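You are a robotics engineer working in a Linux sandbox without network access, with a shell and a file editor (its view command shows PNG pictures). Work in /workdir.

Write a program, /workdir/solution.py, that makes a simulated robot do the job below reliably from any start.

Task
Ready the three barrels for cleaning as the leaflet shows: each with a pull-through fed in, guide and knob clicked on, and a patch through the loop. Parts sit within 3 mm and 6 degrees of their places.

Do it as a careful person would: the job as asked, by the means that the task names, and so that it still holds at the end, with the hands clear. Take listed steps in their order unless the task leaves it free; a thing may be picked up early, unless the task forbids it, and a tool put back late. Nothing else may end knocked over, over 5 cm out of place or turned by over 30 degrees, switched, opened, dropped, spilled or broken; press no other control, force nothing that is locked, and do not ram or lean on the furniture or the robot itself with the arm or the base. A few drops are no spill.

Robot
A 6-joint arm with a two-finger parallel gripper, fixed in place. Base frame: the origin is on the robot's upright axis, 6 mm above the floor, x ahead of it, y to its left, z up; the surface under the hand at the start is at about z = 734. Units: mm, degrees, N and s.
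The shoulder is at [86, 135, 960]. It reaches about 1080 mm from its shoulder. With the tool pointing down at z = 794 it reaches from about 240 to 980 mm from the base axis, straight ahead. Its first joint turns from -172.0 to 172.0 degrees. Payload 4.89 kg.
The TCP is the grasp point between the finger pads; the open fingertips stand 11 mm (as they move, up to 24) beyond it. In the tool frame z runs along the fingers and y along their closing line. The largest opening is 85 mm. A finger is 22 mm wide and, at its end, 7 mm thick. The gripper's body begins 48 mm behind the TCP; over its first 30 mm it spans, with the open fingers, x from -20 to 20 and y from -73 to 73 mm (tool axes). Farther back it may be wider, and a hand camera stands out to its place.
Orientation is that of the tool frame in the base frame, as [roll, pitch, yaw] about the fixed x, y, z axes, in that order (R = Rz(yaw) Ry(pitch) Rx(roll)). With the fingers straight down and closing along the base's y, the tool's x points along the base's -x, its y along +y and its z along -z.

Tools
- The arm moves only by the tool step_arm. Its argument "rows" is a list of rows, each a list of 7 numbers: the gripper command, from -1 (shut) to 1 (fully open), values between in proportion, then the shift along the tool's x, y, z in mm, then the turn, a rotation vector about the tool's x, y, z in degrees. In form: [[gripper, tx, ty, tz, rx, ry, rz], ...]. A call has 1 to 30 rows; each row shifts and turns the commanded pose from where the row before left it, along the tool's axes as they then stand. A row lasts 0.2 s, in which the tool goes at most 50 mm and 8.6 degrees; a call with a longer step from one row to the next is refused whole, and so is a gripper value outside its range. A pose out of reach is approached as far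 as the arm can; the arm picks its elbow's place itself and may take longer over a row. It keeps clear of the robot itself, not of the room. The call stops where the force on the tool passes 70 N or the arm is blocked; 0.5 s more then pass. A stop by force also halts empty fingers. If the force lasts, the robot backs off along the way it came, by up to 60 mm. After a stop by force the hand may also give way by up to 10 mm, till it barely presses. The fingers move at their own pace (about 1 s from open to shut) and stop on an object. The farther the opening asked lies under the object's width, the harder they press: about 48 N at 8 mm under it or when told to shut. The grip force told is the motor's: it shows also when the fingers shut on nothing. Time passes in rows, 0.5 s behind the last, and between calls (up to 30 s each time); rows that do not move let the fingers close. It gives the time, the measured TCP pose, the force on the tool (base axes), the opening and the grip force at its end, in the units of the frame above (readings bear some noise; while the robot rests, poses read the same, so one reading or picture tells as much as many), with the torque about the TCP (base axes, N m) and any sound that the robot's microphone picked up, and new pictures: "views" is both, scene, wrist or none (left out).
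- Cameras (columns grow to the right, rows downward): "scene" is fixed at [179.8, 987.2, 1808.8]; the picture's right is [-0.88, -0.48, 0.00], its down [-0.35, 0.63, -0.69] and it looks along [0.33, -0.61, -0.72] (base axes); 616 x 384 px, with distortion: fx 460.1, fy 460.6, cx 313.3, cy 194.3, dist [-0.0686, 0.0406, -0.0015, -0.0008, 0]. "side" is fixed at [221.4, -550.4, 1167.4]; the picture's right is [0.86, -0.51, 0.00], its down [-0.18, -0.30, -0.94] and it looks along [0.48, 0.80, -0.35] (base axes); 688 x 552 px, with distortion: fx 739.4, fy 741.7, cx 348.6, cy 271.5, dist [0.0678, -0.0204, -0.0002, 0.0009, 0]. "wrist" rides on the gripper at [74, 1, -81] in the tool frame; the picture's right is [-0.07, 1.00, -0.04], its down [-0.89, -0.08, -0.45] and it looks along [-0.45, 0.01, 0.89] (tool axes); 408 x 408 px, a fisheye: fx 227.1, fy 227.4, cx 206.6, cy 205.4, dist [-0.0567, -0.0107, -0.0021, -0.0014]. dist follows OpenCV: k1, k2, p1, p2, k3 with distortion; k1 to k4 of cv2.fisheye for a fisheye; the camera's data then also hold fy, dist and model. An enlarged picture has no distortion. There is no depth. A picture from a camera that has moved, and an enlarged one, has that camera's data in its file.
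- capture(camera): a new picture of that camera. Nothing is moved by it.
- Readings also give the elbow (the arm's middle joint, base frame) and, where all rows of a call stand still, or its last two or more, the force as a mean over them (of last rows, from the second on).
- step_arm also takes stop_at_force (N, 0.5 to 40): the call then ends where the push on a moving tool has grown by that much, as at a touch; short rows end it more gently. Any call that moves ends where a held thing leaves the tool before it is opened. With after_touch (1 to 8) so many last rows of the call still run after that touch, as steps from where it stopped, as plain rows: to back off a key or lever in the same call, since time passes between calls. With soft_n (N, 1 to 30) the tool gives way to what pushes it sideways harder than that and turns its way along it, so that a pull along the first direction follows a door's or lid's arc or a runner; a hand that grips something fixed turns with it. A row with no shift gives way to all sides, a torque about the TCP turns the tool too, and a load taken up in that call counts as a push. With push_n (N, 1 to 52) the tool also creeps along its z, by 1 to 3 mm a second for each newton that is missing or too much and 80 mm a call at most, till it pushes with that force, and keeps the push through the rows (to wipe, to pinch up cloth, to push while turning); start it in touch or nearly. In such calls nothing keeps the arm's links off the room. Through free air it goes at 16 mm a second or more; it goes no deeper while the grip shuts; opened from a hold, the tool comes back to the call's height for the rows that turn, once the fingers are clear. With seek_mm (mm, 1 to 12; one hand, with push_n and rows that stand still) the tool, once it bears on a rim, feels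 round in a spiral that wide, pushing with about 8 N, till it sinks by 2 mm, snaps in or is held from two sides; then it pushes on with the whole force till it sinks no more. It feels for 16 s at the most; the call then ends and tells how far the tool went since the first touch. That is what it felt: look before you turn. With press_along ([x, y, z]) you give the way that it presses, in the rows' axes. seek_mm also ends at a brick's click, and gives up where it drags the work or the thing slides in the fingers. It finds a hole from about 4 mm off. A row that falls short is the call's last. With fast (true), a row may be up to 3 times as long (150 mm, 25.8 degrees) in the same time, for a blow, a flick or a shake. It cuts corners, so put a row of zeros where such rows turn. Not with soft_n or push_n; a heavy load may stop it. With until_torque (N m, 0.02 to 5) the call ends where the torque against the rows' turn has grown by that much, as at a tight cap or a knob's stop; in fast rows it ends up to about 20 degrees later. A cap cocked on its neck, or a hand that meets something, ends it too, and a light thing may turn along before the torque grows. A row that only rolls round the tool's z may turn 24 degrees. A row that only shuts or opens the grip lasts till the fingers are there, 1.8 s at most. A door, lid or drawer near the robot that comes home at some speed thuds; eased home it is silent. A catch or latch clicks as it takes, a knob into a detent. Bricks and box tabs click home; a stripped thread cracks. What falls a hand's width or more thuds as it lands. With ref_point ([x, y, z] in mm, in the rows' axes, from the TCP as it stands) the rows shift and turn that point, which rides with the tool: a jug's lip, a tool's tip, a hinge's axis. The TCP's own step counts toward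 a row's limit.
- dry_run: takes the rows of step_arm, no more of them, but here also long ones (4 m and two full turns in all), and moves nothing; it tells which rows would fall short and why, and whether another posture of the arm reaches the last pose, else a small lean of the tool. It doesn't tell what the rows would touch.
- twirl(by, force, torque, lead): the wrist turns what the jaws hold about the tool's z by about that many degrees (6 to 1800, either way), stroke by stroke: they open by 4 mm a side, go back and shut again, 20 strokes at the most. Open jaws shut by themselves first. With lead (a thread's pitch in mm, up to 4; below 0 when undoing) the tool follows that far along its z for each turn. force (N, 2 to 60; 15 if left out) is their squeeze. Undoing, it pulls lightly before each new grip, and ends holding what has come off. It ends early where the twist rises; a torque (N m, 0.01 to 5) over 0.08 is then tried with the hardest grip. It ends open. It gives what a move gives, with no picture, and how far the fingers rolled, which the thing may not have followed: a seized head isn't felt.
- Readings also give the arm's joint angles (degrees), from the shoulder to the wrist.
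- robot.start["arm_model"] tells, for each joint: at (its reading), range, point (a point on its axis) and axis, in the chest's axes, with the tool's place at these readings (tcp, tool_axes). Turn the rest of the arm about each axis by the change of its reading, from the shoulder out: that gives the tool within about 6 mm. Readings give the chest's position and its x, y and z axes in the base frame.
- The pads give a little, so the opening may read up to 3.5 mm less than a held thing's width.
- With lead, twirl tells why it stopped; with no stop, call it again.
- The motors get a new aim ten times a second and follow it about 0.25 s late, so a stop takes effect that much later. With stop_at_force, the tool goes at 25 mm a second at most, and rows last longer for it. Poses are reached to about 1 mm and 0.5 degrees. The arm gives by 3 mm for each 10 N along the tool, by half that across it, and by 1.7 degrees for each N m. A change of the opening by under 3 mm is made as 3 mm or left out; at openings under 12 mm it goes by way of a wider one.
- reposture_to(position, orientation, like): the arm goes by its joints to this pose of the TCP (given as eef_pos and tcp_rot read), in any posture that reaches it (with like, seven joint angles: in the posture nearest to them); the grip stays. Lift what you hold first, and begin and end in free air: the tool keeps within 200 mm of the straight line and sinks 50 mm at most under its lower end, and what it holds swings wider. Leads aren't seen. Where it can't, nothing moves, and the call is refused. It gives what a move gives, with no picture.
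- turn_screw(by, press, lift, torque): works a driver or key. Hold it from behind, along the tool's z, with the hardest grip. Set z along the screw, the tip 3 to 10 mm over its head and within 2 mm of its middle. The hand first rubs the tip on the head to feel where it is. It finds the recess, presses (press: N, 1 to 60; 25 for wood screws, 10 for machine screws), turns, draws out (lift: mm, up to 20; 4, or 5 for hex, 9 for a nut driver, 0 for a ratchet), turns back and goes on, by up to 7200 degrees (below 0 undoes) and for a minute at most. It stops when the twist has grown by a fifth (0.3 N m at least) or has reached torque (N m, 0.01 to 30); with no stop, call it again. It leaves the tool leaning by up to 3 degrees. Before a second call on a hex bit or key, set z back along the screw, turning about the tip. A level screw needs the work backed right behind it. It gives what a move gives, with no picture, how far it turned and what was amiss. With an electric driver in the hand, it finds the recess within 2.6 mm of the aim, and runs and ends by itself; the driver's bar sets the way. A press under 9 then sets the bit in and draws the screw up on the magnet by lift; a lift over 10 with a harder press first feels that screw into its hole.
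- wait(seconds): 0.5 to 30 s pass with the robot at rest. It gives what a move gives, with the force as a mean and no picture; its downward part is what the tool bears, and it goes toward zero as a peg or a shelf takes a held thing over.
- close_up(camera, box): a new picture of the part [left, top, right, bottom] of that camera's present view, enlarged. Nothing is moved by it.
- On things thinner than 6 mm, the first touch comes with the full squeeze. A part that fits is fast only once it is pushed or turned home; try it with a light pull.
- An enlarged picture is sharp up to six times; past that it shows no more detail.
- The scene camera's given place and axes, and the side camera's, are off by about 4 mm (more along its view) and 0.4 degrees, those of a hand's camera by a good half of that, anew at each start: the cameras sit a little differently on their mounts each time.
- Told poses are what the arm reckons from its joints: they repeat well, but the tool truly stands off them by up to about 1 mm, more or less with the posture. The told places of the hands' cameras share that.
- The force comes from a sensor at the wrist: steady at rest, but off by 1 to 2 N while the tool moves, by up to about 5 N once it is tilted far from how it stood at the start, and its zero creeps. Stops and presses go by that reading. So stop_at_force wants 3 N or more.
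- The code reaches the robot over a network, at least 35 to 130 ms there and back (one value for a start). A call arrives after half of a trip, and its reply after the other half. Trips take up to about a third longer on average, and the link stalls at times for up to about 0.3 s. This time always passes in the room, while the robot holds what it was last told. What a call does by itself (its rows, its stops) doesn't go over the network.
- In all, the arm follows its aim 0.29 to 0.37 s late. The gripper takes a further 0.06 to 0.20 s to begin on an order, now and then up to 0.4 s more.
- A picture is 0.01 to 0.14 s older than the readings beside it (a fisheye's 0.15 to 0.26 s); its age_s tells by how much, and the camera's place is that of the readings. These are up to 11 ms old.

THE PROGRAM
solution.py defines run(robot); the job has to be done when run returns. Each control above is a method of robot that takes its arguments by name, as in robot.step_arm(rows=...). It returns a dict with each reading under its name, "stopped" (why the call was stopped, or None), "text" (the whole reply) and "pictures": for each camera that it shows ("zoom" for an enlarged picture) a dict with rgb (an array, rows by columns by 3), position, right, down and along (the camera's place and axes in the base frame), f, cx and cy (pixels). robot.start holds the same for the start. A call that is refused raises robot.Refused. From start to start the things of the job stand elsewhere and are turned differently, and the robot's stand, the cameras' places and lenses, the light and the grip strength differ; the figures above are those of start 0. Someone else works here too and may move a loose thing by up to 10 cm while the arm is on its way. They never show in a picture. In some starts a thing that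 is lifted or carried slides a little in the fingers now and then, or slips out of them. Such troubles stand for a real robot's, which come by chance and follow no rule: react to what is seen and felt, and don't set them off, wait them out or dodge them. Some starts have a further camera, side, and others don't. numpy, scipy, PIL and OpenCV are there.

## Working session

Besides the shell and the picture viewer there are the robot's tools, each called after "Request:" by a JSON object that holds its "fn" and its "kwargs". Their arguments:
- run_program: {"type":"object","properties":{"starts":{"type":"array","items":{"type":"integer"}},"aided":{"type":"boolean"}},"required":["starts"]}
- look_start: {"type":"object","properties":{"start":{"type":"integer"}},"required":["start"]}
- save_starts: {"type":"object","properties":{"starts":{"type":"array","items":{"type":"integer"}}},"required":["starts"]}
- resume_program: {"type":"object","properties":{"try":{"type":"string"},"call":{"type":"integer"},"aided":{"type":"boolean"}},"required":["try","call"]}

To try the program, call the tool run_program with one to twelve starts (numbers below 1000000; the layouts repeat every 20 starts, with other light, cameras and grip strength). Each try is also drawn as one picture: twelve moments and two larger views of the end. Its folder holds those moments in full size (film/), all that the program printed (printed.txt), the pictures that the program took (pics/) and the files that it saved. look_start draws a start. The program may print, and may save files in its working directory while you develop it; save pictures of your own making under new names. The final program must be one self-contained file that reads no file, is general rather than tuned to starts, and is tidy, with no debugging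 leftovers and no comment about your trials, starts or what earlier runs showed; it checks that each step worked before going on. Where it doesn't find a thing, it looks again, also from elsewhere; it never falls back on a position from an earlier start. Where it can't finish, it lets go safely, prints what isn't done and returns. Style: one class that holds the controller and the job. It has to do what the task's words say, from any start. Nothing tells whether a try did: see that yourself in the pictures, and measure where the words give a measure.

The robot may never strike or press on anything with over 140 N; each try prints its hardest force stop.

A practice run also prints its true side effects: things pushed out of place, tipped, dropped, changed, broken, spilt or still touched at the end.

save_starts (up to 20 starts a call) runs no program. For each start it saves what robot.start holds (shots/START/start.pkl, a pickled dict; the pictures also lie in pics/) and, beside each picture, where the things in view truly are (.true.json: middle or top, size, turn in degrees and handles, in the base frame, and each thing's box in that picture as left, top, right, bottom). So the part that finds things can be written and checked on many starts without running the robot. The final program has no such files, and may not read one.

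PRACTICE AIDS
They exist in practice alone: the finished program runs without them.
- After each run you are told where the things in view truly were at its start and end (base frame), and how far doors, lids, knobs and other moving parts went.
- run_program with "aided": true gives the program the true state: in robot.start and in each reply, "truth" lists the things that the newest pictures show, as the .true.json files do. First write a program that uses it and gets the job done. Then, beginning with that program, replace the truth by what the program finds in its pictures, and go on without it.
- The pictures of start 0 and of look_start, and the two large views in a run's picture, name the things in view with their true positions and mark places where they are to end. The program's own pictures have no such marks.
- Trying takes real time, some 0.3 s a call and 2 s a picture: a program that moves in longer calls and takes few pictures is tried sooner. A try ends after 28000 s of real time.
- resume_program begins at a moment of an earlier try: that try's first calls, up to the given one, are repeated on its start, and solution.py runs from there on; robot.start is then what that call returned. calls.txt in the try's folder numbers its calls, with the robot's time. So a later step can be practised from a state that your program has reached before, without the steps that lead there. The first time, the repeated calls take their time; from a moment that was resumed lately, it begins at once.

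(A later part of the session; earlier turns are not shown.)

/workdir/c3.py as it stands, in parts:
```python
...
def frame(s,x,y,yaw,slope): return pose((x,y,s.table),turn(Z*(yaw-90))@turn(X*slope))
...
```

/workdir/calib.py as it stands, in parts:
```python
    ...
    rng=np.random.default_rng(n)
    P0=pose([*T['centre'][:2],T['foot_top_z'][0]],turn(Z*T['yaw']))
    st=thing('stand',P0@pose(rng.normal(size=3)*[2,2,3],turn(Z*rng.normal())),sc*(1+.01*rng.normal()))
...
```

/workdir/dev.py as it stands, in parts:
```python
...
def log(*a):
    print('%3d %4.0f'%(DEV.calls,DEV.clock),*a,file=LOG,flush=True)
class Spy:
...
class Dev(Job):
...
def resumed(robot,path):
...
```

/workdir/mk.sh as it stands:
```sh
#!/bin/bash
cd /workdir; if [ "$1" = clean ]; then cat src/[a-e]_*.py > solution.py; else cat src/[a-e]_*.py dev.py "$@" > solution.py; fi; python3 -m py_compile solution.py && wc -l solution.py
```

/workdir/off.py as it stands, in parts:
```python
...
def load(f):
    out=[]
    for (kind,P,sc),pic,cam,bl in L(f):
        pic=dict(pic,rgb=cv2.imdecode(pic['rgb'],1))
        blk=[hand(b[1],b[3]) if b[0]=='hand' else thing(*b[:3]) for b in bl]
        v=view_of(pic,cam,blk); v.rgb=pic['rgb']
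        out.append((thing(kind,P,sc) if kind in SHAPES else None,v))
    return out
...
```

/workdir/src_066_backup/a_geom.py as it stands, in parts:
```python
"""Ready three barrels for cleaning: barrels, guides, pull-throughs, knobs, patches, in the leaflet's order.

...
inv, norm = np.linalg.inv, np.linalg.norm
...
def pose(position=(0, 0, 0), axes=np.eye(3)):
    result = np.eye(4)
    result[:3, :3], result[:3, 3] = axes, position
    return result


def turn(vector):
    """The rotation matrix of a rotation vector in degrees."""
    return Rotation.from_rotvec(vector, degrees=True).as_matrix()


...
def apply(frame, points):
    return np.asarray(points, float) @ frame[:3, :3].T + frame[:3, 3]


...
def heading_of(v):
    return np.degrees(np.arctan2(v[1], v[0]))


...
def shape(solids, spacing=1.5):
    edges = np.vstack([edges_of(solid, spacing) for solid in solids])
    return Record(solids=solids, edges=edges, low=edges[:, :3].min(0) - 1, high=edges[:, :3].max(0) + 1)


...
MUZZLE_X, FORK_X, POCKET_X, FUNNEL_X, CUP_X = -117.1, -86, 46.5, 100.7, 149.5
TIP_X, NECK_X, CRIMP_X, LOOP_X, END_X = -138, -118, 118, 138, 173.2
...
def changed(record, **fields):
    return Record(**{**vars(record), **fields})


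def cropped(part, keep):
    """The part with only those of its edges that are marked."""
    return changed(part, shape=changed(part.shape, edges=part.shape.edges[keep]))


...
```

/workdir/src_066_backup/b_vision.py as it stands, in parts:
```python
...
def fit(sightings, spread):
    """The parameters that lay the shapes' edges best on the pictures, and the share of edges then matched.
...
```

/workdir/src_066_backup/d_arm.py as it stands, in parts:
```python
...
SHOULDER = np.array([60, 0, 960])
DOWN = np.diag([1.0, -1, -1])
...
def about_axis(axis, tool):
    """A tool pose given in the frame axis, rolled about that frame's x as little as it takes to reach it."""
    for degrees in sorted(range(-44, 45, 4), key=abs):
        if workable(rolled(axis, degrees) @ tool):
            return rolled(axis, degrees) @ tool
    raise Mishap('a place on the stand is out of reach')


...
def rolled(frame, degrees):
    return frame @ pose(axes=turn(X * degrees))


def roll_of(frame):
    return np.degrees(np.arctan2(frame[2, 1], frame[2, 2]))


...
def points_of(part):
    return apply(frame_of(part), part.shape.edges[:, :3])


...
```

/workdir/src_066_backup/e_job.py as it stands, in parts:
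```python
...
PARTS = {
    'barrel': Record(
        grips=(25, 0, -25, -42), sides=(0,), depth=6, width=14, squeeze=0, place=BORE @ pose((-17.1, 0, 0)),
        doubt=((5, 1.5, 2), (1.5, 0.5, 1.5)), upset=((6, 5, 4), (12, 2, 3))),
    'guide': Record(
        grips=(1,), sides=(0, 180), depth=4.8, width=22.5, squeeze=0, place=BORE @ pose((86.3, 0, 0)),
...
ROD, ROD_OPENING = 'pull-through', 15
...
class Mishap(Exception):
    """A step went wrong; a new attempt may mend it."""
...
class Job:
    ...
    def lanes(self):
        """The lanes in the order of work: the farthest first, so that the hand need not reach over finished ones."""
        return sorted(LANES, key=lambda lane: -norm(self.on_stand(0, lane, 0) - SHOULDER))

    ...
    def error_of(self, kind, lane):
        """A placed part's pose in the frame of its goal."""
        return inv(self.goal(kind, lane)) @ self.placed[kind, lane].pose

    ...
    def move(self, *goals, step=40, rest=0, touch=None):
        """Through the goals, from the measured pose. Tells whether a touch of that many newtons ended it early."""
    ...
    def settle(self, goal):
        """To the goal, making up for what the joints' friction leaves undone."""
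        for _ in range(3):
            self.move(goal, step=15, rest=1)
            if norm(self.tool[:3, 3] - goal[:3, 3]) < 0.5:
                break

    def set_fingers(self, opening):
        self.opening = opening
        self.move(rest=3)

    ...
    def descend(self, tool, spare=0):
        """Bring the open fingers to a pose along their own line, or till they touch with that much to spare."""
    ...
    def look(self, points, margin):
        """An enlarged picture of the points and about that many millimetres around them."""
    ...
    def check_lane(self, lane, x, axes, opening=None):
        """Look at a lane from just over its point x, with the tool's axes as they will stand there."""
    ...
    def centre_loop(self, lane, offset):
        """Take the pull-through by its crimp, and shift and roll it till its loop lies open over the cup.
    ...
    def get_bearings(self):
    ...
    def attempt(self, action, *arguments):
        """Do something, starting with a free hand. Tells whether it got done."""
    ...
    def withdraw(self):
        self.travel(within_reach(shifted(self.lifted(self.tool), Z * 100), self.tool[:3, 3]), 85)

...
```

View /workdir/v/m.png

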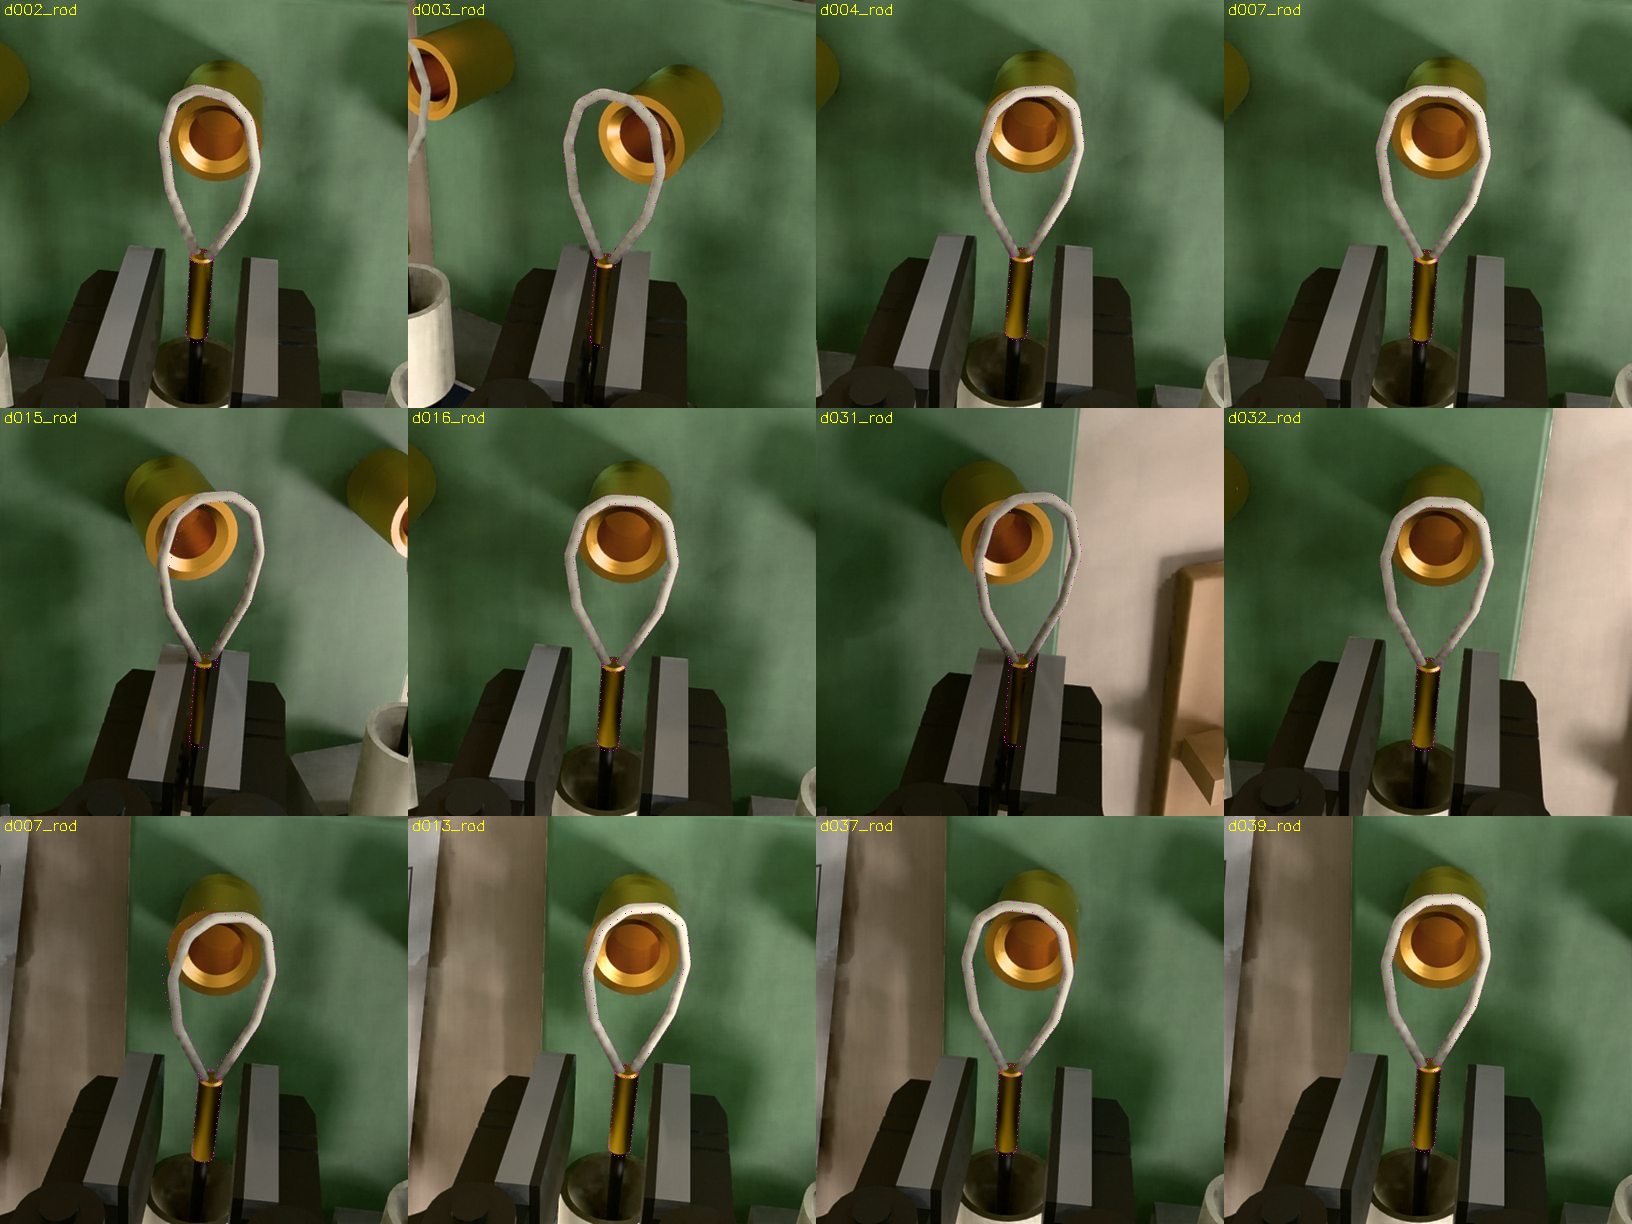

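```bash
cd /workdir && cat > c10.py <<'E'
from off import *
for run in sys.argv[1:]:
    out=[]
    for l in open(f'runs/{run}/log.txt'):
        if ' loop ' not in l: continue
        (p,v),=load(f'runs/{run}/{l.split()[-1]}.pkl')
        w=[2*b.shape.solids[1].frame[1,3]-7.5 for b in v.blockers if b.kind=='hand'][0]
        if w<8: continue
        old=(roll_of(p.pose)+90)%180-90
        piece=cropped(p,p.shape.edges[:,0]>CRIMP_X-1); c=pose(X*145*p.scale); best=None
        for r0 in (-22,0,22):
            base=rolled(p.pose,r0-old)
            f=lambda by: changed(piece,pose=base@c@pose(by[:3],turn(by[3:6]))@inv(c))
            by,m=fit(lambda by:[(f(by),v)],(1,.8,.3,10,.5,1.5))
            if best is None or m>best[0]: best=(m,(roll_of(f(by).pose)+90)%180-90,by[5])
        out.append('%s %.0f->%.0f(%.2f,%.1f)'%(l.split()[-1][1:4],old,best[1],best[0],best[2]))
    print(run,'  '.join(out))
E
python c10.py 070_start170 071_start170
```

```text
070_start170 002 -22->-22(0.69,0.0)  004 18->19(0.70,-0.5)  005 19->19(0.70,-0.5)  007 5->4(0.70,-0.0)  008 5->4(0.69,-0.0)  010 20->19(0.72,-0.4)  011 19->19(0.70,-0.4)  013 22->21(0.67,-0.1)  014 21->22(0.69,-0.0)  016 0->0(0.69,-0.2)  018 -22->-22(0.69,-0.0)  020 -22->-22(0.71,-0.4)  021 -22->-22(0.70,-0.3)  023 21->20(0.71,-0.0)  024 21->21(0.70,-0.0)  026 20->20(0.69,-0.4)  027 20->21(0.69,-0.4)  029 21->21(0.69,0.0)  030 21->21(0.68,-0.0)  032 2->4(0.69,-0.2)
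071_start170 002 22->21(0.68,0.1)  003 21->21(0.71,-0.4)  006 3->22(0.68,-1.2)  007 3->22(0.68,-1.2)  008 3->22(0.68,-1.2)  009 2->22(0.70,-1.2)  012 11->20(0.70,-0.8)  013 11->21(0.72,-0.8)  014 11->21(0.73,-0.8)  015 22->21(0.69,-0.1)  018 10->20(0.71,-0.9)  019 9->20(0.73,-1.0)  020 10->21(0.72,-1.0)  021 11->19(0.70,-0.9)  024 6->20(0.72,-0.9)  025 9->20(0.73,-1.0)  026 8->19(0.71,-1.0)  027 31->31(0.68,-0.2)  030 -32->-24(0.71,-1.0)  031 -31->-23(0.71,-1.0)  032 -29->-25(0.71,-1.0)  033 -23->-22(0.69,-0.4)  036 -1->-2(0.68,0.1)  037 -2->-2(0.69,0.1)  038 -2->-1(0.69,0.1)  039 21->21(0.70,-0.1)  042 8->21(0.71,-0.8)  043 10->20(0.72,-0.8)  044 10->21(0.72,-0.9)  045 7->20(0.72,-1.0)  048 12->20(0.74,-0.6)  049 19->20(0.73,-0.6)  051 -22->-22(0.68,0.3)  052 20->19(0.69,-0.5)  055 -19->-3(0.70,-0.9)  056 -16->-1(0.70,-0.9)  057 -19->-3(0.69,-0.9)  058 -22->-22(0.69,-0.3)  061 -4->-4(0.69,-0.4)  062 -6->-5(0.68,-0.4)  063 -8->-6(0.67,-0.3)  064 21->21(0.67,-0.4)  067 -24->-23(0.71,-0.5)  068 -25->-24(0.70,-0.5)  069 -23->-22(0.69,-0.5)  070 -22->-22(0.69,-0.0)  073 22->21(0.69,0.3)  074 22->21(0.68,0.3)  075 22->21(0.69,0.3)  076 22->22(0.68,-0.3)  079 21->21(0.71,0.2)  080 22->22(0.72,0.1)  081 21->20(0.71,0.2)  082 -27->-23(0.69,-1.0)  085 11->7(0.70,0.5)  086 11->10(0.70,0.5)  087 9->6(0.69,0.6)  088 22->21(0.69,0.2)  091 -23->-23(0.70,-0.5)  092 -25->-24(0.68,-0.4)  093 -25->-24(0.67,-0.5)  094 -22->-21(0.69,0.0)  097 21->21(0.69,0.3)  098 22->21(0.67,0.3)  100 -22->-22(0.70,-0.0)  101 19->19(0.70,-0.5)  104 20->21(0.68,-0.3)  105 20->21(0.68,-0.3)  106 20->19(0.69,-0.3)  107 -31->-22(0.69,-1.2)  110 -21->-21(0.70,-0.3)  111 -22->-21(0.70,-0.2)  112 -21->-21(0.69,-0.2)  113 21->20(0.69,0.2)  116 -23->-23(0.67,-0.7)  117 -22->-22(0.72,-0.7)  118 -22->-22(0.70,-0.6)  119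 -23->-23(0.70,-0.6)  122 -22->-22(0.69,-0.1)  123 -22->-22(0.69,-0.1)  124 -22->-22(0.70,-0.2)  125 19->20(0.69,-0.5)  128 -22->-22(0.70,-0.5)  129 -22->-22(0.70,-0.5)  130 -22->-22(0.70,-0.5)  131 -23->-23(0.67,-0.6)  134 21->21(0.69,0.2)  135 21->21(0.69,0.1)  136 21->20(0.68,0.2)  137 21->20(0.68,-0.5)  140 20->21(0.68,-0.5)  141 19->20(0.68,-0.5)  142 19->20(0.67,-0.5)  143 -24->-23(0.68,-0.7)  146 21->19(0.70,0.2)  147 21->20(0.71,0.2)
```

```bash
cd /workdir && cat > lev.py <<'E'
def true_rod(s,lane):
    c=apply(s.goal(ROD,lane),(18*s.scale,0,0))
    t=min([t for t in DEV.truth if t['name']=='pull-through'],key=lambda t:norm(c-t['centre']))
    return t['foot_top_z'][1]-t['foot_top_z'][0],t['yaw']
def main(robot):
    s=resumed(robot,'065_start170/state650.pkl')
    def see():
        rod=s.placed[ROD,lane]; piece=cropped(rod,rod.shape.edges[:,0]>CRIMP_X-1); c=pose(X*145*s.scale); best=None
        v=s.look(points_of(changed(piece,pose=s.goal(ROD,lane))),8)
        for r0 in (-22,0,22):
            base=rolled(s.goal(ROD,lane),r0)
            f=lambda by: changed(piece,pose=base@c@pose(by[:3],turn(by[3:6]))@inv(c))
            by,m=fit(lambda by:[(f(by),v)],(1.5,1,.3,10,.5,1.5))
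            if best is None or m>best[0]: best=(m,f(by).pose,by)
        rod.pose=best[1]
        return (roll_of(s.error_of(ROD,lane))+90)%180-90,best[2]
    for lane in s.lanes():
        s.step=('patch',lane)
        crimp = pose((LOOP_X * s.scale - 11, 0, 18), DOWN)
        s.check_lane(lane, CUP_X - 10, about_axis(s.goal(ROD, lane), crimp)[:3, :3], ROD_OPENING)
        goal=s.goal(ROD,lane); upright=inv(goal)@about_axis(goal,crimp)
        towards=22.5*np.sign((goal[:3,3]-SHOULDER)@goal[:3,1])
        s.descend(goal@upright); roll,by=see()
        for n in range(14):
            leans=(towards,0) if roll*towards>0 else (0,towards)
            s.settle(rolled(goal@pose(X*by[0]),leans[0])@upright); s.set_fingers(0); grip=inv(s.tool)@rolled(goal@pose(X*by[0]),roll)
            s.settle(rolled(goal@pose(-Y*0.5*np.sign(roll)),leans[1])@upright); T=inv(goal)@s.tool@inv(upright)
            held,hb=see(); th=true_rod(s,lane)
            s.set_fingers(ROD_OPENING); s.move(goal@upright,rest=2)
            after,by=see()
            log('TRY lane',lane,'leans',np.array(leans),'before %.0f held %.0f y %.1f yaw %.1f'%(roll,held,hb[1],hb[5]),th,'after %.0f y %.1f yaw %.1f'%(after,by[1],by[5]),true_rod(s,lane))
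            roll=after
            if abs(roll)<6:
                for k in range(3): s.robot.wait(seconds=30); roll,by=see(); log('TRY   wait %.1f'%roll,true_rod(s,lane))
                if abs(roll)<8: break
        s.move(s.tool@pose(-Z*30),step=15)
    s.withdraw(); s.robot.capture(camera='scene'); print([true_rod(s,lane) for lane in s.lanes()])
E
./mk.sh lev.py
```

```text
1855 solution.py
```

Request:
{"fn": "resume_program", "kwargs": {"try": "065_start170", "call": 650, "aided": true}}

```text
start 170: the program ran to its end; ended at 1293 s after 96 calls; force stops 0; side effects: none; picture: runs/072_start170/film.png
truly, at the start (base frame, mm): cleaning stand middle [834.0, 283.0, 766.0], turned -78.0 degrees; pistol barrel middle [732.0, 543.0, 765.0], turned -71.0 degrees; pull-through middle [661.0, 241.0, 765.0], turned -163.0 degrees; rolled patch middle [701.0, -14.0, 775.0], turned 15.0 degrees; pistol barrel middle [778.0, 560.0, 765.0], turned -71.0 degrees; pull-through middle [689.0, 250.0, 765.0], turned 17.0 degrees; rolled patch middle [721.0, -51.0, 775.0], turned 141.0 degrees; pistol barrel middle [824.0, 576.0, 765.0], turned -71.0 degrees; pull-through middle [716.0, 258.0, 765.0], turned 17.0 degrees; rolled patch middle [722.0, -84.0, 775.0], turned 119.0 degrees; bore guide middle [874.0, 22.0, 762.0], turned -97.0 degrees; pull knob middle [650.0, 651.0, 762.0], turned -19.0 degrees; bore guide middle [927.0, 16.0, 762.0], turned -97.0 degrees; pull knob middle [631.0, 594.0, 762.0], turned -19.0 degrees; bore guide middle [980.0, 10.0, 762.0], turned -97.0 degrees; pull knob middle [612.0, 537.0, 762.0], turned -19.0 degrees
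truly, at the end (base frame, mm): cleaning stand middle [834.0, 284.0, 766.0], turned -78.0 degrees; pistol barrel middle [878.0, 310.0, 781.0], turned -78.0 degrees; pull-through middle [883.0, 288.0, 784.0], turned 14.0 degrees; rolled patch middle [701.0, -14.0, 775.0], turned 15.0 degrees; pistol barrel middle [831.0, 299.0, 781.0], turned -78.0 degrees; pull-through middle [836.0, 277.0, 784.0], turned 16.0 degrees; rolled patch middle [721.0, -51.0, 775.0], turned 141.0 degrees; pistol barrel middle [783.0, 290.0, 781.0], turned -78.0 degrees; pull-through middle [789.0, 266.0, 784.0], turned 16.0 degrees; rolled patch middle [722.0, -84.0, 775.0], turned 119.0 degrees; bore guide middle [898.0, 218.0, 786.0], turned -19.0 degrees; pull knob middle [758.0, 407.0, 784.0], turned -168.0 degrees; bore guide middle [850.0, 207.0, 786.0], turned -123.0 degrees; pull knob middle [806.0, 418.0, 784.0], turned -169.0 degrees; bore guide middle [803.0, 198.0, 786.0], turned 4.0 degrees; pull knob middle [853.0, 428.0, 784.0], turned 13.0 degrees
[(8.0, 14.0), (7.0, 16.0), (7.0, 16.0)]
calls 96 pics 27 real 240 cpu 7
```

```bash
cd /workdir && cp solution_066_clean.py.txt solution.py; grep -hE "TRY|reach|Trace|Error" $(ls -d runs/* | tail -1)/log.txt | cut -c1-170
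```

```text
 16  945 TRY lane 52.9 leans [22.5  0. ] before 20 held -7 y 0.3 yaw -2.8 (6.0, 30.0) after -22 y 0.3 yaw -0.0 (12.0, 13.0)
 24  954 TRY lane 52.9 leans [ 0.  22.5] before -22 held -0 y 0.3 yaw 0.9 (4.0, -2.0) after -22 y 0.5 yaw -0.3 (12.0, 13.0)
 33  964 TRY lane 52.9 leans [ 0.  22.5] before -22 held -1 y 0.4 yaw -0.3 (5.0, 30.0) after -5 y 0.4 yaw -0.2 (7.0, 16.0)
 35  995 TRY   wait -4.2 (7.0, 16.0)
 37 1025 TRY   wait -4.3 (7.0, 16.0)
 39 1056 TRY   wait -3.8 (7.0, 16.0)
 57 1077 TRY lane 0 leans [ 0.  22.5] before -22 held -0 y 0.3 yaw 0.7 (7.0, 34.0) after -4 y -0.7 yaw -0.6 (6.0, 17.0)
 59 1108 TRY   wait -1.3 (6.0, 17.0)
 61 1138 TRY   wait -1.6 (6.0, 17.0)
 63 1169 TRY   wait -4.0 (6.0, 17.0)
 77 1186 TRY lane -52.9 leans [ 0.  22.5] before -22 held -1 y 0.3 yaw 1.2 (5.0, 32.0) after -22 y 0.9 yaw -0.2 (12.0, 13.0)
 86 1196 TRY lane -52.9 leans [ 0.  22.5] before -22 held -2 y 0.2 yaw 0.9 (5.0, 16.0) after -6 y 0.5 yaw -0.4 (7.0, 16.0)
 88 1227 TRY   wait -3.6 (7.0, 16.0)
 90 1257 TRY   wait -3.7 (7.0, 16.0)
 92 1288 TRY   wait -3.2 (7.0, 16.0)
```

```bash
cd /workdir && cat > lev.py <<'E'
def true_rod(s,lane):
    c=apply(s.goal(ROD,lane),(18*s.scale,0,0))
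    t=min([t for t in DEV.truth if t['name']=='pull-through'],key=lambda t:norm(c-t['centre']))
    return t['foot_top_z'][1]-t['foot_top_z'][0],round((t['yaw']-heading_of(s.stand.pose[:3,0]))%180-90,1)
def main(robot):
    s=Dev(Spy(robot)); s.get_bearings(); lane=s.lanes()[0]; rng=np.random.default_rng(int(s.stand.pose[0,3])); D=[]
    def do(kind):
        for _ in range(5):
            s.tries[kind,lane]+=1
            if s.attempt(s.install,kind,lane): return
            s.attempt(s.free_hand)
        raise Mishap('no')
    def see():
        rod=s.placed[ROD,lane]; piece=cropped(rod,rod.shape.edges[:,0]>CRIMP_X-1); c=pose(X*145*s.scale); best=None
        v=s.look(points_of(changed(piece,pose=s.goal(ROD,lane))),8)
        for r0 in (-22,0,22):
            base=rolled(s.goal(ROD,lane),r0)
            f=lambda by: changed(piece,pose=base@c@pose(by[:3],turn(by[3:6]))@inv(c))
            by,m=fit(lambda by:[(f(by),v)],(1.5,1,.3,10,.5,1.5))
            if best is None or m>best[0]: best=(m,f(by).pose)
        rod.pose=best[1]; E=inv(c)@s.error_of(ROD,lane)@c
        return np.array([(roll_of(E)+90)%180-90,*E[:3,3],heading_of(E[:3,0]),*true_rod(s,lane)])
    def trials(n,tag):
        crimp = pose((LOOP_X * s.scale - 11, 0, 18), DOWN)
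        for k in range(n):
            if k%10==0:
                s.check_lane(lane, CUP_X - 10, about_axis(s.goal(ROD, lane), crimp)[:3, :3], ROD_OPENING)
                goal=s.goal(ROD,lane); side=np.sign((goal[:3,3]-SHOULDER)@goal[:3,1])
                s.descend(about_axis(goal,crimp)); now=see()
            before=now; g=side*np.clip(22.5+side*now[0],0,38)
            P=np.array([rng.uniform(-1.2,1.2),rng.uniform(-1.2,.6),rng.uniform(-4,4)])
            s.settle(about_axis(rolled(goal@pose(X*now[1]),g),crimp)); s.move(rest=2); f0,m0=s.force,np.array(DEV.last['moment']); s.set_fingers(0); T0=inv(goal)@s.tool@inv(crimp)
            s.settle(rolled(goal@pose((0,P[0]*side,P[1])),side*(22.5+P[2]))@crimp); s.move(rest=2); T=inv(goal)@s.tool@inv(crimp)
            F,M=(s.force-f0)@goal[:3,:3],(DEV.last['moment']-m0)@goal[:3,:3]
            held=see(); s.set_fingers(ROD_OPENING); now=aslant=see(); late=now
            if abs(now[0])<12:
                s.move(about_axis(goal,crimp),rest=2); now=see(); s.robot.wait(seconds=20); late=see()
            D.append(dict(tag=tag,before=before,P=P,T0=T0,T=T,F=F,M=M,held=held,aslant=aslant,after=now,late=late)); pickle.dump(D,open('D.pkl','wb'))
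            log('TRY',tag,'%.0f'%before[0],P,'held',held,'F',F,'after',aslant[:1],now,late[[0,5,6]]); now=late
        s.move(about_axis(goal,crimp)); s.move(s.tool@pose(-Z*30),step=15)
    for kind in list(PARTS)[:3]: do(kind)
    trials(12,'bare'); s.centre_loop(lane,0); do('knob'); trials(50,'knob'); s.withdraw()
E
./mk.sh lev.py
```

```text
1860 solution.py
```

Request:
{"fn": "run_program", "kwargs": {"starts": [221,223,224,227,229,238], "aided": true}}

```text
start 221: the program ran to its end; ended at 1382 s after 970 calls; force stops 0; side effects: none; picture: runs/073_start221/film.png
truly, at the start (base frame, mm): cleaning stand middle [815.0, 237.0, 762.0], turned -90.0 degrees; pistol barrel middle [763.0, 555.0, 761.0], turned -98.0 degrees; pull-through middle [655.0, 202.0, 761.0], turned 2.0 degrees; rolled patch middle [643.0, 11.0, 771.0], turned -120.0 degrees; pistol barrel middle [812.0, 548.0, 761.0], turned -98.0 degrees; pull-through middle [684.0, 203.0, 761.0], turned 2.0 degrees; rolled patch middle [641.0, -27.0, 771.0], turned -168.0 degrees; pistol barrel middle [861.0, 541.0, 761.0], turned -98.0 degrees; pull-through middle [712.0, 204.0, 761.0], turned 2.0 degrees; rolled patch middle [643.0, -67.0, 771.0], turned 56.0 degrees; bore guide middle [734.0, -115.0, 756.0], turned 120.0 degrees; pull knob middle [622.0, 560.0, 757.0], turned 179.0 degrees; bore guide middle [781.0, -88.0, 756.0], turned 120.0 degrees; pull knob middle [621.0, 516.0, 757.0], turned 179.0 degrees; bore guide middle [829.0, -60.0, 756.0], turned 120.0 degrees; pull knob middle [620.0, 433.0, 757.0], turned 179.0 degrees
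truly, at the end (base frame, mm): cleaning stand middle [815.0, 237.0, 762.0], turned -90.0 degrees; pistol barrel middle [865.0, 254.0, 777.0], turned -90.0 degrees; pull-through middle [865.0, 230.0, 780.0], turned 0.0 degrees; rolled patch middle [643.0, 11.0, 771.0], turned -120.0 degrees; pistol barrel middle [812.0, 548.0, 761.0], turned -99.0 degrees; pull-through middle [684.0, 203.0, 761.0], turned 2.0 degrees; rolled patch middle [641.0, -27.0, 771.0], turned -168.0 degrees; pistol barrel middle [861.0, 541.0, 761.0], turned -99.0 degrees; pull-through middle [713.0, 204.0, 761.0], turned 2.0 degrees; rolled patch middle [643.0, -67.0, 771.0], turned 56.0 degrees; bore guide middle [865.0, 157.0, 782.0], turned -180.0 degrees; pull knob middle [622.0, 560.0, 757.0], turned 179.0 degrees; bore guide middle [781.0, -88.0, 756.0], turned 122.0 degrees; pull knob middle [621.0, 516.0, 757.0], turned 179.0 degrees; bore guide middle [829.0, -60.0, 756.0], turned 122.0 degrees; pull knob middle [866.0, 377.0, 780.0], turned 74.0 degrees
calls 970 pics 246 real 1350 cpu 77

start 223: the program ran to its end; ended at 1587 s after 1006 calls; force stops 0; side effects: none; picture: runs/073_start223/film.png
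truly, at the start (base frame, mm): cleaning stand middle [792.0, 230.0, 766.0], turned -79.0 degrees; pistol barrel middle [688.0, 510.0, 764.0], turned -76.0 degrees; pull-through middle [606.0, 156.0, 765.0], turned 2.0 degrees; rolled patch middle [697.0, -60.0, 775.0], turned 39.0 degrees; pistol barrel middle [735.0, 522.0, 764.0], turned -76.0 degrees; pull-through middle [635.0, 157.0, 765.0], turned 2.0 degrees; rolled patch middle [698.0, -84.0, 775.0], turned 176.0 degrees; pistol barrel middle [783.0, 533.0, 764.0], turned -76.0 degrees; pull-through middle [663.0, 158.0, 765.0], turned 2.0 degrees; rolled patch middle [695.0, -141.0, 775.0], turned -44.0 degrees; bore guide middle [813.0, -119.0, 761.0], turned 84.0 degrees; pull knob middle [611.0, 551.0, 762.0], turned -177.0 degrees; bore guide middle [866.0, -105.0, 760.0], turned -81.0 degrees; pull knob middle [614.0, 488.0, 762.0], turned -177.0 degrees; bore guide middle [920.0, -96.0, 760.0], turned -81.0 degrees; pull knob middle [617.0, 426.0, 762.0], turned -177.0 degrees
truly, at the end (base frame, mm): cleaning stand middle [792.0, 230.0, 766.0], turned -79.0 degrees; pistol barrel middle [837.0, 256.0, 780.0], turned -79.0 degrees; pull-through middle [842.0, 233.0, 784.0], turned 12.0 degrees; rolled patch middle [697.0, -60.0, 775.0], turned 39.0 degrees; pistol barrel middle [735.0, 522.0, 764.0], turned -77.0 degrees; pull-through middle [635.0, 157.0, 765.0], turned 2.0 degrees; rolled patch middle [698.0, -84.0, 775.0], turned 176.0 degrees; pistol barrel middle [783.0, 533.0, 764.0], turned -77.0 degrees; pull-through middle [663.0, 158.0, 765.0], turned 2.0 degrees; rolled patch middle [695.0, -141.0, 775.0], turned -44.0 degrees; bore guide middle [856.0, 163.0, 786.0], turned -16.0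 degrees; pull knob middle [611.0, 551.0, 762.0], turned -177.0 degrees; bore guide middle [867.0, -105.0, 760.0], turned -85.0 degrees; pull knob middle [614.0, 488.0, 762.0], turned -177.0 degrees; bore guide middle [921.0, -96.0, 760.0], turned -85.0 degrees; pull knob middle [814.0, 375.0, 783.0], turned 21.0 degrees
calls 1006 pics 256 real 1815 cpu 77

start 224: the program ran to its end; ended at 1273 s after 980 calls; force stops 0; side effects: none; picture: runs/073_start224/film.png
truly, at the start (base frame, mm): cleaning stand middle [860.0, 193.0, 761.0], turned -82.0 degrees; pistol barrel middle [827.0, 490.0, 760.0], turned -75.0 degrees; pull-through middle [683.0, 161.0, 761.0], turned 176.0 degrees; rolled patch middle [705.0, -62.0, 771.0], turned -66.0 degrees; pistol barrel middle [874.0, 502.0, 760.0], turned -75.0 degrees; pull-through middle [711.0, 159.0, 761.0], turned 176.0 degrees; rolled patch middle [662.0, -109.0, 771.0], turned 178.0 degrees; pistol barrel middle [921.0, 515.0, 760.0], turned -75.0 degrees; pull-through middle [740.0, 157.0, 761.0], turned -4.0 degrees; rolled patch middle [692.0, -125.0, 771.0], turned 16.0 degrees; bore guide middle [709.0, 615.0, 757.0], turned 8.0 degrees; pull knob middle [777.0, -114.0, 758.0], turned 124.0 degrees; bore guide middle [716.0, 562.0, 757.0], turned 6.0 degrees; pull knob middle [828.0, -81.0, 758.0], turned 124.0 degrees; bore guide middle [723.0, 509.0, 757.0], turned 8.0 degrees; pull knob middle [878.0, -48.0, 758.0], turned 124.0 degrees
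truly, at the end (base frame, mm): cleaning stand middle [860.0, 193.0, 761.0], turned -82.0 degrees; pistol barrel middle [906.0, 215.0, 776.0], turned -82.0 degrees; pull-through middle [909.0, 192.0, 780.0], turned 8.0 degrees; rolled patch middle [705.0, -62.0, 771.0], turned -66.0 degrees; pistol barrel middle [874.0, 502.0, 760.0], turned -76.0 degrees; pull-through middle [711.0, 159.0, 761.0], turned 176.0 degrees; rolled patch middle [662.0, -109.0, 771.0], turned 178.0 degrees; pistol barrel middle [921.0, 515.0, 760.0], turned -76.0 degrees; pull-through middle [740.0, 157.0, 761.0], turned -4.0 degrees; rolled patch middle [692.0, -125.0, 771.0], turned 16.0 degrees; bore guide middle [709.0, 615.0, 757.0], turned 1.0 degrees; pull knob middle [890.0, 335.0, 779.0], turned 60.0 degrees; bore guide middle [716.0, 562.0, 757.0], turned 0.0 degrees; pull knob middle [828.0, -81.0, 758.0], turned 124.0 degrees; bore guide middle [918.0, 122.0, 781.0], turned -40.0 degrees; pull knob middle [878.0, -48.0, 758.0], turned 124.0 degrees
calls 980 pics 239 real 1524 cpu 75

start 227: the program ran to its end; ended at 1499 s after 975 calls; force stops 0; side effects: none; picture: runs/073_start227/film.png
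truly, at the start (base frame, mm): cleaning stand middle [792.0, 200.0, 767.0], turned -98.0 degrees; pistol barrel middle [693.0, 515.0, 766.0], turned -101.0 degrees; pull-through middle [570.0, 216.0, 766.0], turned 173.0 degrees; rolled patch middle [569.0, -44.0, 777.0], turned 18.0 degrees; pistol barrel middle [743.0, 505.0, 766.0], turned -101.0 degrees; pull-through middle [599.0, 212.0, 766.0], turned 173.0 degrees; rolled patch middle [551.0, -58.0, 777.0], turned -71.0 degrees; pistol barrel middle [793.0, 495.0, 766.0], turned -101.0 degrees; pull-through middle [629.0, 208.0, 766.0], turned -7.0 degrees; rolled patch middle [549.0, -99.0, 777.0], turned 18.0 degrees; bore guide middle [734.0, -81.0, 761.0], turned -87.0 degrees; pull knob middle [610.0, 576.0, 762.0], turned 180.0 degrees; bore guide middle [788.0, -77.0, 761.0], turned -87.0 degrees; pull knob middle [611.0, 519.0, 763.0], turned 75.0 degrees; bore guide middle [842.0, -74.0, 761.0], turned -87.0 degrees; pull knob middle [612.0, 462.0, 762.0], turned 180.0 degrees
truly, at the end (base frame, mm): cleaning stand middle [792.0, 200.0, 767.0], turned -98.0 degrees; pistol barrel middle [844.0, 209.0, 782.0], turned -98.0 degrees; pull-through middle [842.0, 185.0, 786.0], turned -8.0 degrees; rolled patch middle [569.0, -44.0, 777.0], turned 18.0 degrees; pistol barrel middle [743.0, 505.0, 766.0], turned -102.0 degrees; pull-through middle [599.0, 212.0, 766.0], turned 173.0 degrees; rolled patch middle [551.0, -58.0, 777.0], turned -71.0 degrees; pistol barrel middle [793.0, 495.0, 766.0], turned -102.0 degrees; pull-through middle [629.0, 208.0, 766.0], turned -7.0 degrees; rolled patch middle [549.0, -99.0, 777.0], turned 18.0 degrees; bore guide middle [830.0, 110.0, 788.0], turned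 -81.0 degrees; pull knob middle [610.0, 576.0, 763.0], turned 180.0 degrees; bore guide middle [788.0, -77.0, 761.0], turned -88.0 degrees; pull knob middle [611.0, 519.0, 763.0], turned 71.0 degrees; bore guide middle [842.0, -74.0, 761.0], turned -88.0 degrees; pull knob middle [863.0, 336.0, 785.0], turned -8.0 degrees
calls 975 pics 251 real 1693 cpu 77

start 229: the program ran to its end; ended at 1505 s after 981 calls; force stops 0; side effects: none; picture: runs/073_start229/film.png
truly, at the start (base frame, mm): cleaning stand middle [847.0, 223.0, 769.0], turned -84.0 degrees; pistol barrel middle [771.0, 581.0, 768.0], turned -80.0 degrees; pull-through middle [670.0, 235.0, 768.0], turned -180.0 degrees; rolled patch middle [736.0, 40.0, 778.0], turned 114.0 degrees; pistol barrel middle [820.0, 590.0, 768.0], turned -80.0 degrees; pull-through middle [699.0, 235.0, 768.0], turned 0.0 degrees; rolled patch middle [726.0, 16.0, 778.0], turned -121.0 degrees; pistol barrel middle [869.0, 598.0, 768.0], turned -80.0 degrees; pull-through middle [728.0, 235.0, 768.0], turned 0.0 degrees; rolled patch middle [709.0, -18.0, 778.0], turned 80.0 degrees; bore guide middle [816.0, -22.0, 763.0], turned -86.0 degrees; pull knob middle [687.0, 564.0, 765.0], turned -2.0 degrees; bore guide middle [871.0, -7.0, 763.0], turned -82.0 degrees; pull knob middle [684.0, 503.0, 765.0], turned -2.0 degrees; bore guide middle [926.0, 1.0, 763.0], turned -82.0 degrees; pull knob middle [682.0, 443.0, 765.0], turned -2.0 degrees
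truly, at the end (base frame, mm): cleaning stand middle [847.0, 223.0, 769.0], turned -84.0 degrees; pistol barrel middle [895.0, 245.0, 784.0], turned -84.0 degrees; pull-through middle [897.0, 222.0, 787.0], turned 6.0 degrees; rolled patch middle [736.0, 40.0, 778.0], turned 114.0 degrees; pistol barrel middle [820.0, 590.0, 768.0], turned -81.0 degrees; pull-through middle [699.0, 235.0, 768.0], turned 0.0 degrees; rolled patch middle [726.0, 16.0, 778.0], turned -121.0 degrees; pistol barrel middle [869.0, 598.0, 768.0], turned -81.0 degrees; pull-through middle [728.0, 235.0, 768.0], turned 0.0 degrees; rolled patch middle [709.0, -18.0, 778.0], turned 80.0 degrees; bore guide middle [904.0, 149.0, 789.0], turned -129.0 degrees; pull knob middle [687.0, 564.0, 765.0], turned -2.0 degrees; bore guide middle [871.0, -7.0, 763.0], turned -79.0 degrees; pull knob middle [684.0, 503.0, 765.0], turned -2.0 degrees; bore guide middle [927.0, 1.0, 763.0], turned -79.0 degrees; pull knob middle [882.0, 368.0, 787.0], turned 49.0 degrees
calls 981 pics 259 real 1755 cpu 76

start 238: the program ran to its end; ended at 1329 s after 934 calls; force stops 0; side effects: none; picture: runs/073_start238/film.png
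truly, at the start (base frame, mm): cleaning stand middle [784.0, 48.0, 764.0], turned -98.0 degrees; pistol barrel middle [750.0, 395.0, 763.0], turned -88.0 degrees; pull-through middle [604.0, 51.0, 764.0], turned -10.0 degrees; rolled patch middle [567.0, -161.0, 774.0], turned -125.0 degrees; pistol barrel middle [798.0, 397.0, 763.0], turned -88.0 degrees; pull-through middle [631.0, 47.0, 764.0], turned 170.0 degrees; rolled patch middle [586.0, -215.0, 774.0], turned -137.0 degrees; pistol barrel middle [846.0, 399.0, 763.0], turned -88.0 degrees; pull-through middle [658.0, 42.0, 764.0], turned 170.0 degrees; rolled patch middle [564.0, -236.0, 774.0], turned 104.0 degrees; bore guide middle [677.0, 429.0, 759.0], turned 168.0 degrees; pull knob middle [767.0, -229.0, 761.0], turned -96.0 degrees; bore guide middle [666.0, 376.0, 759.0], turned 168.0 degrees; pull knob middle [824.0, -229.0, 761.0], turned -96.0 degrees; bore guide middle [654.0, 323.0, 759.0], turned 168.0 degrees; pull knob middle [881.0, -230.0, 761.0], turned -96.0 degrees
truly, at the end (base frame, mm): cleaning stand middle [784.0, 48.0, 764.0], turned -98.0 degrees; pistol barrel middle [834.0, 57.0, 779.0], turned -98.0 degrees; pull-through middle [831.0, 33.0, 782.0], turned -8.0 degrees; rolled patch middle [567.0, -161.0, 774.0], turned -125.0 degrees; pistol barrel middle [798.0, 397.0, 763.0], turned -89.0 degrees; pull-through middle [631.0, 47.0, 764.0], turned 171.0 degrees; rolled patch middle [586.0, -215.0, 774.0], turned -137.0 degrees; pistol barrel middle [846.0, 399.0, 763.0], turned -89.0 degrees; pull-through middle [658.0, 42.0, 764.0], turned 171.0 degrees; rolled patch middle [564.0, -236.0, 774.0], turned 104.0 degrees; bore guide middle [677.0, 429.0, 759.0],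 turned 170.0 degrees; pull knob middle [852.0, 175.0, 782.0], turned 141.0 degrees; bore guide middle [666.0, 376.0, 759.0], turned 170.0 degrees; pull knob middle [824.0, -229.0, 761.0], turned 96.0 degrees; bore guide middle [820.0, -36.0, 784.0], turned -111.0 degrees; pull knob middle [881.0, -230.0, 761.0], turned -96.0 degrees
calls 934 pics 235 real 1641 cpu 73
```

```bash
cd /workdir && cp solution_066_clean.py.txt solution.py; ls -d runs/* | tail -6; cat > c11.py <<'E'
import pickle,glob,sys,numpy as np
np.set_printoptions(precision=1,suppress=True,linewidth=220)
for f in sorted(glob.glob('runs/%s_*/D.pkl'%sys.argv[1])):
    D=pickle.load(open(f,'rb'))
    for tag in sorted({d['tag'] for d in D}):
        print(f[5:17],tag,' '.join('%.0f'%d['after'][0]+('>%.0f(%d)'%(d['late'][0],d['late'][5]) if abs(d['after'][0])<12 else '') for d in D if d['tag']==tag))
E
python c11.py $(ls runs | tail -1 | cut -c1-3)
```

```text
runs/073_start221
runs/073_start223
runs/073_start224
runs/073_start227
runs/073_start229
runs/073_start238
073_start221 bare -22 -6>-6(7) -22 -5>-3(7) -22 -18 23 -19 -22 -22 -21 -22
073_start221 knob -7>-7(7) -22 -22 14 -22 -22 -22 -23 -22 -22 -22 -47 -22 -22 -22 9>10(7) -22 -22 -9>-9(9) -8>-6(7) -23 -22 23 -23 -22 -22 -22 24 15 -23 -22 -22 -23 -22 -22 -4>-5(7) -22 -22 -22 -22 -7>-7(9) -22 -23 -22 -22 -22 -22 -2>-2(7) -22 -22
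073_start223 bare 0>1(6) 1>-6(6) 21 20 17 -21 -21 -22 -5>-10(8) 4>5(8) -3>-1(6) -22
073_start223 knob -22 -22 -22 -22 -22 -21 -22 -22 -21 -22 -22 -21 2>-2(8) -22 -22 -22 -4>-5(8) -2>-6(8) -2>-3(8) -21 -21 -21 -22 -21 -22 17 -22 -22 -22 3>2(6) 21 0>1(6) -21 -21 -22 -21 -21 -22 -22 -4>-2(6) 17 -3>-0(7) -21 -22 -21 -12 22 -22 -22 -21
073_start224 bare 4>5(8) 20 -20 -23 -22 -22 -2>-2(6) -38 -56 -53 -22 -22
073_start224 knob -6>-7(8) -53 -54 -23 29 -22 -23 -25 -31 -20 -16 -15 -25 -28 -32 33 43 22 -22 -47 -22 -22 -22 -22 41 20 -23 21 -4>-4(7) -51 -22 -22 -23 -22 -22 -22 -22 -22 -47 -20 -22 -23 -22 -22 -49 -48 -22 -22 -22 -22
073_start227 bare -22 -23 -23 4>8(8) -22 25 -23 -23 -23 24 -16 5>2(6)
073_start227 knob 7>7(9) -23 -23 -2>-4(8) -23 -9>-10(10) -23 -23 -4>-4(8) -23 -9>-10(9) -23 -2>-3(7) -23 -22 -23 -23 -23 -15 -23 -23 -4>-4(8) -22 -23 -23 -23 -23 -23 -22 -23 -23 -23 -23 -23 -23 -23 -23 -23 -23 -4>-4(7) -23 -23 -23 -23 -23 26 -23 -23 -23 -23
073_start229 bare -22 -22 -22 -22 24 -22 -0>-0(7) -22 -22 -22 -22 -22
073_start229 knob -22 -20 -23 -22 -22 -1>3(7) -22 -22 -22 -22 -7>-6(9) -22 -22 -22 24 19 23 -22 -22 -22 -22 -22 -22 -22 -8>-7(9) -22 -22 -22 -22 4>1(7) -2>-2(7) -22 -22 24 -5>-4(7) 1>-2(7) -4>-2(7) 24 -22 -22 -22 -6>-6(7) -2>-4(7) 4>1(7) -7>-8(8) -23 -6>-5(7) 19 23 -23
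073_start238 bare -23 -23 -23 -23 -23 -22 -23 -23 -4>-6(7) -22 -23 -22
073_start238 knob -23 -23 -23 24 24 -22 23 -22 -22 -23 -23 -22 -23 -23 -5>-4(7) -22 -23 -23 -22 -23 -23 -23 -23 -23 -23 -23 -23 -3>-1(6) -8>-7(9) -23 -23 -22 21 -23 -22 -22 -23 -23 -22 -22 -22 22 23 -23 -22 -22 -23 -22 -23 -23
```

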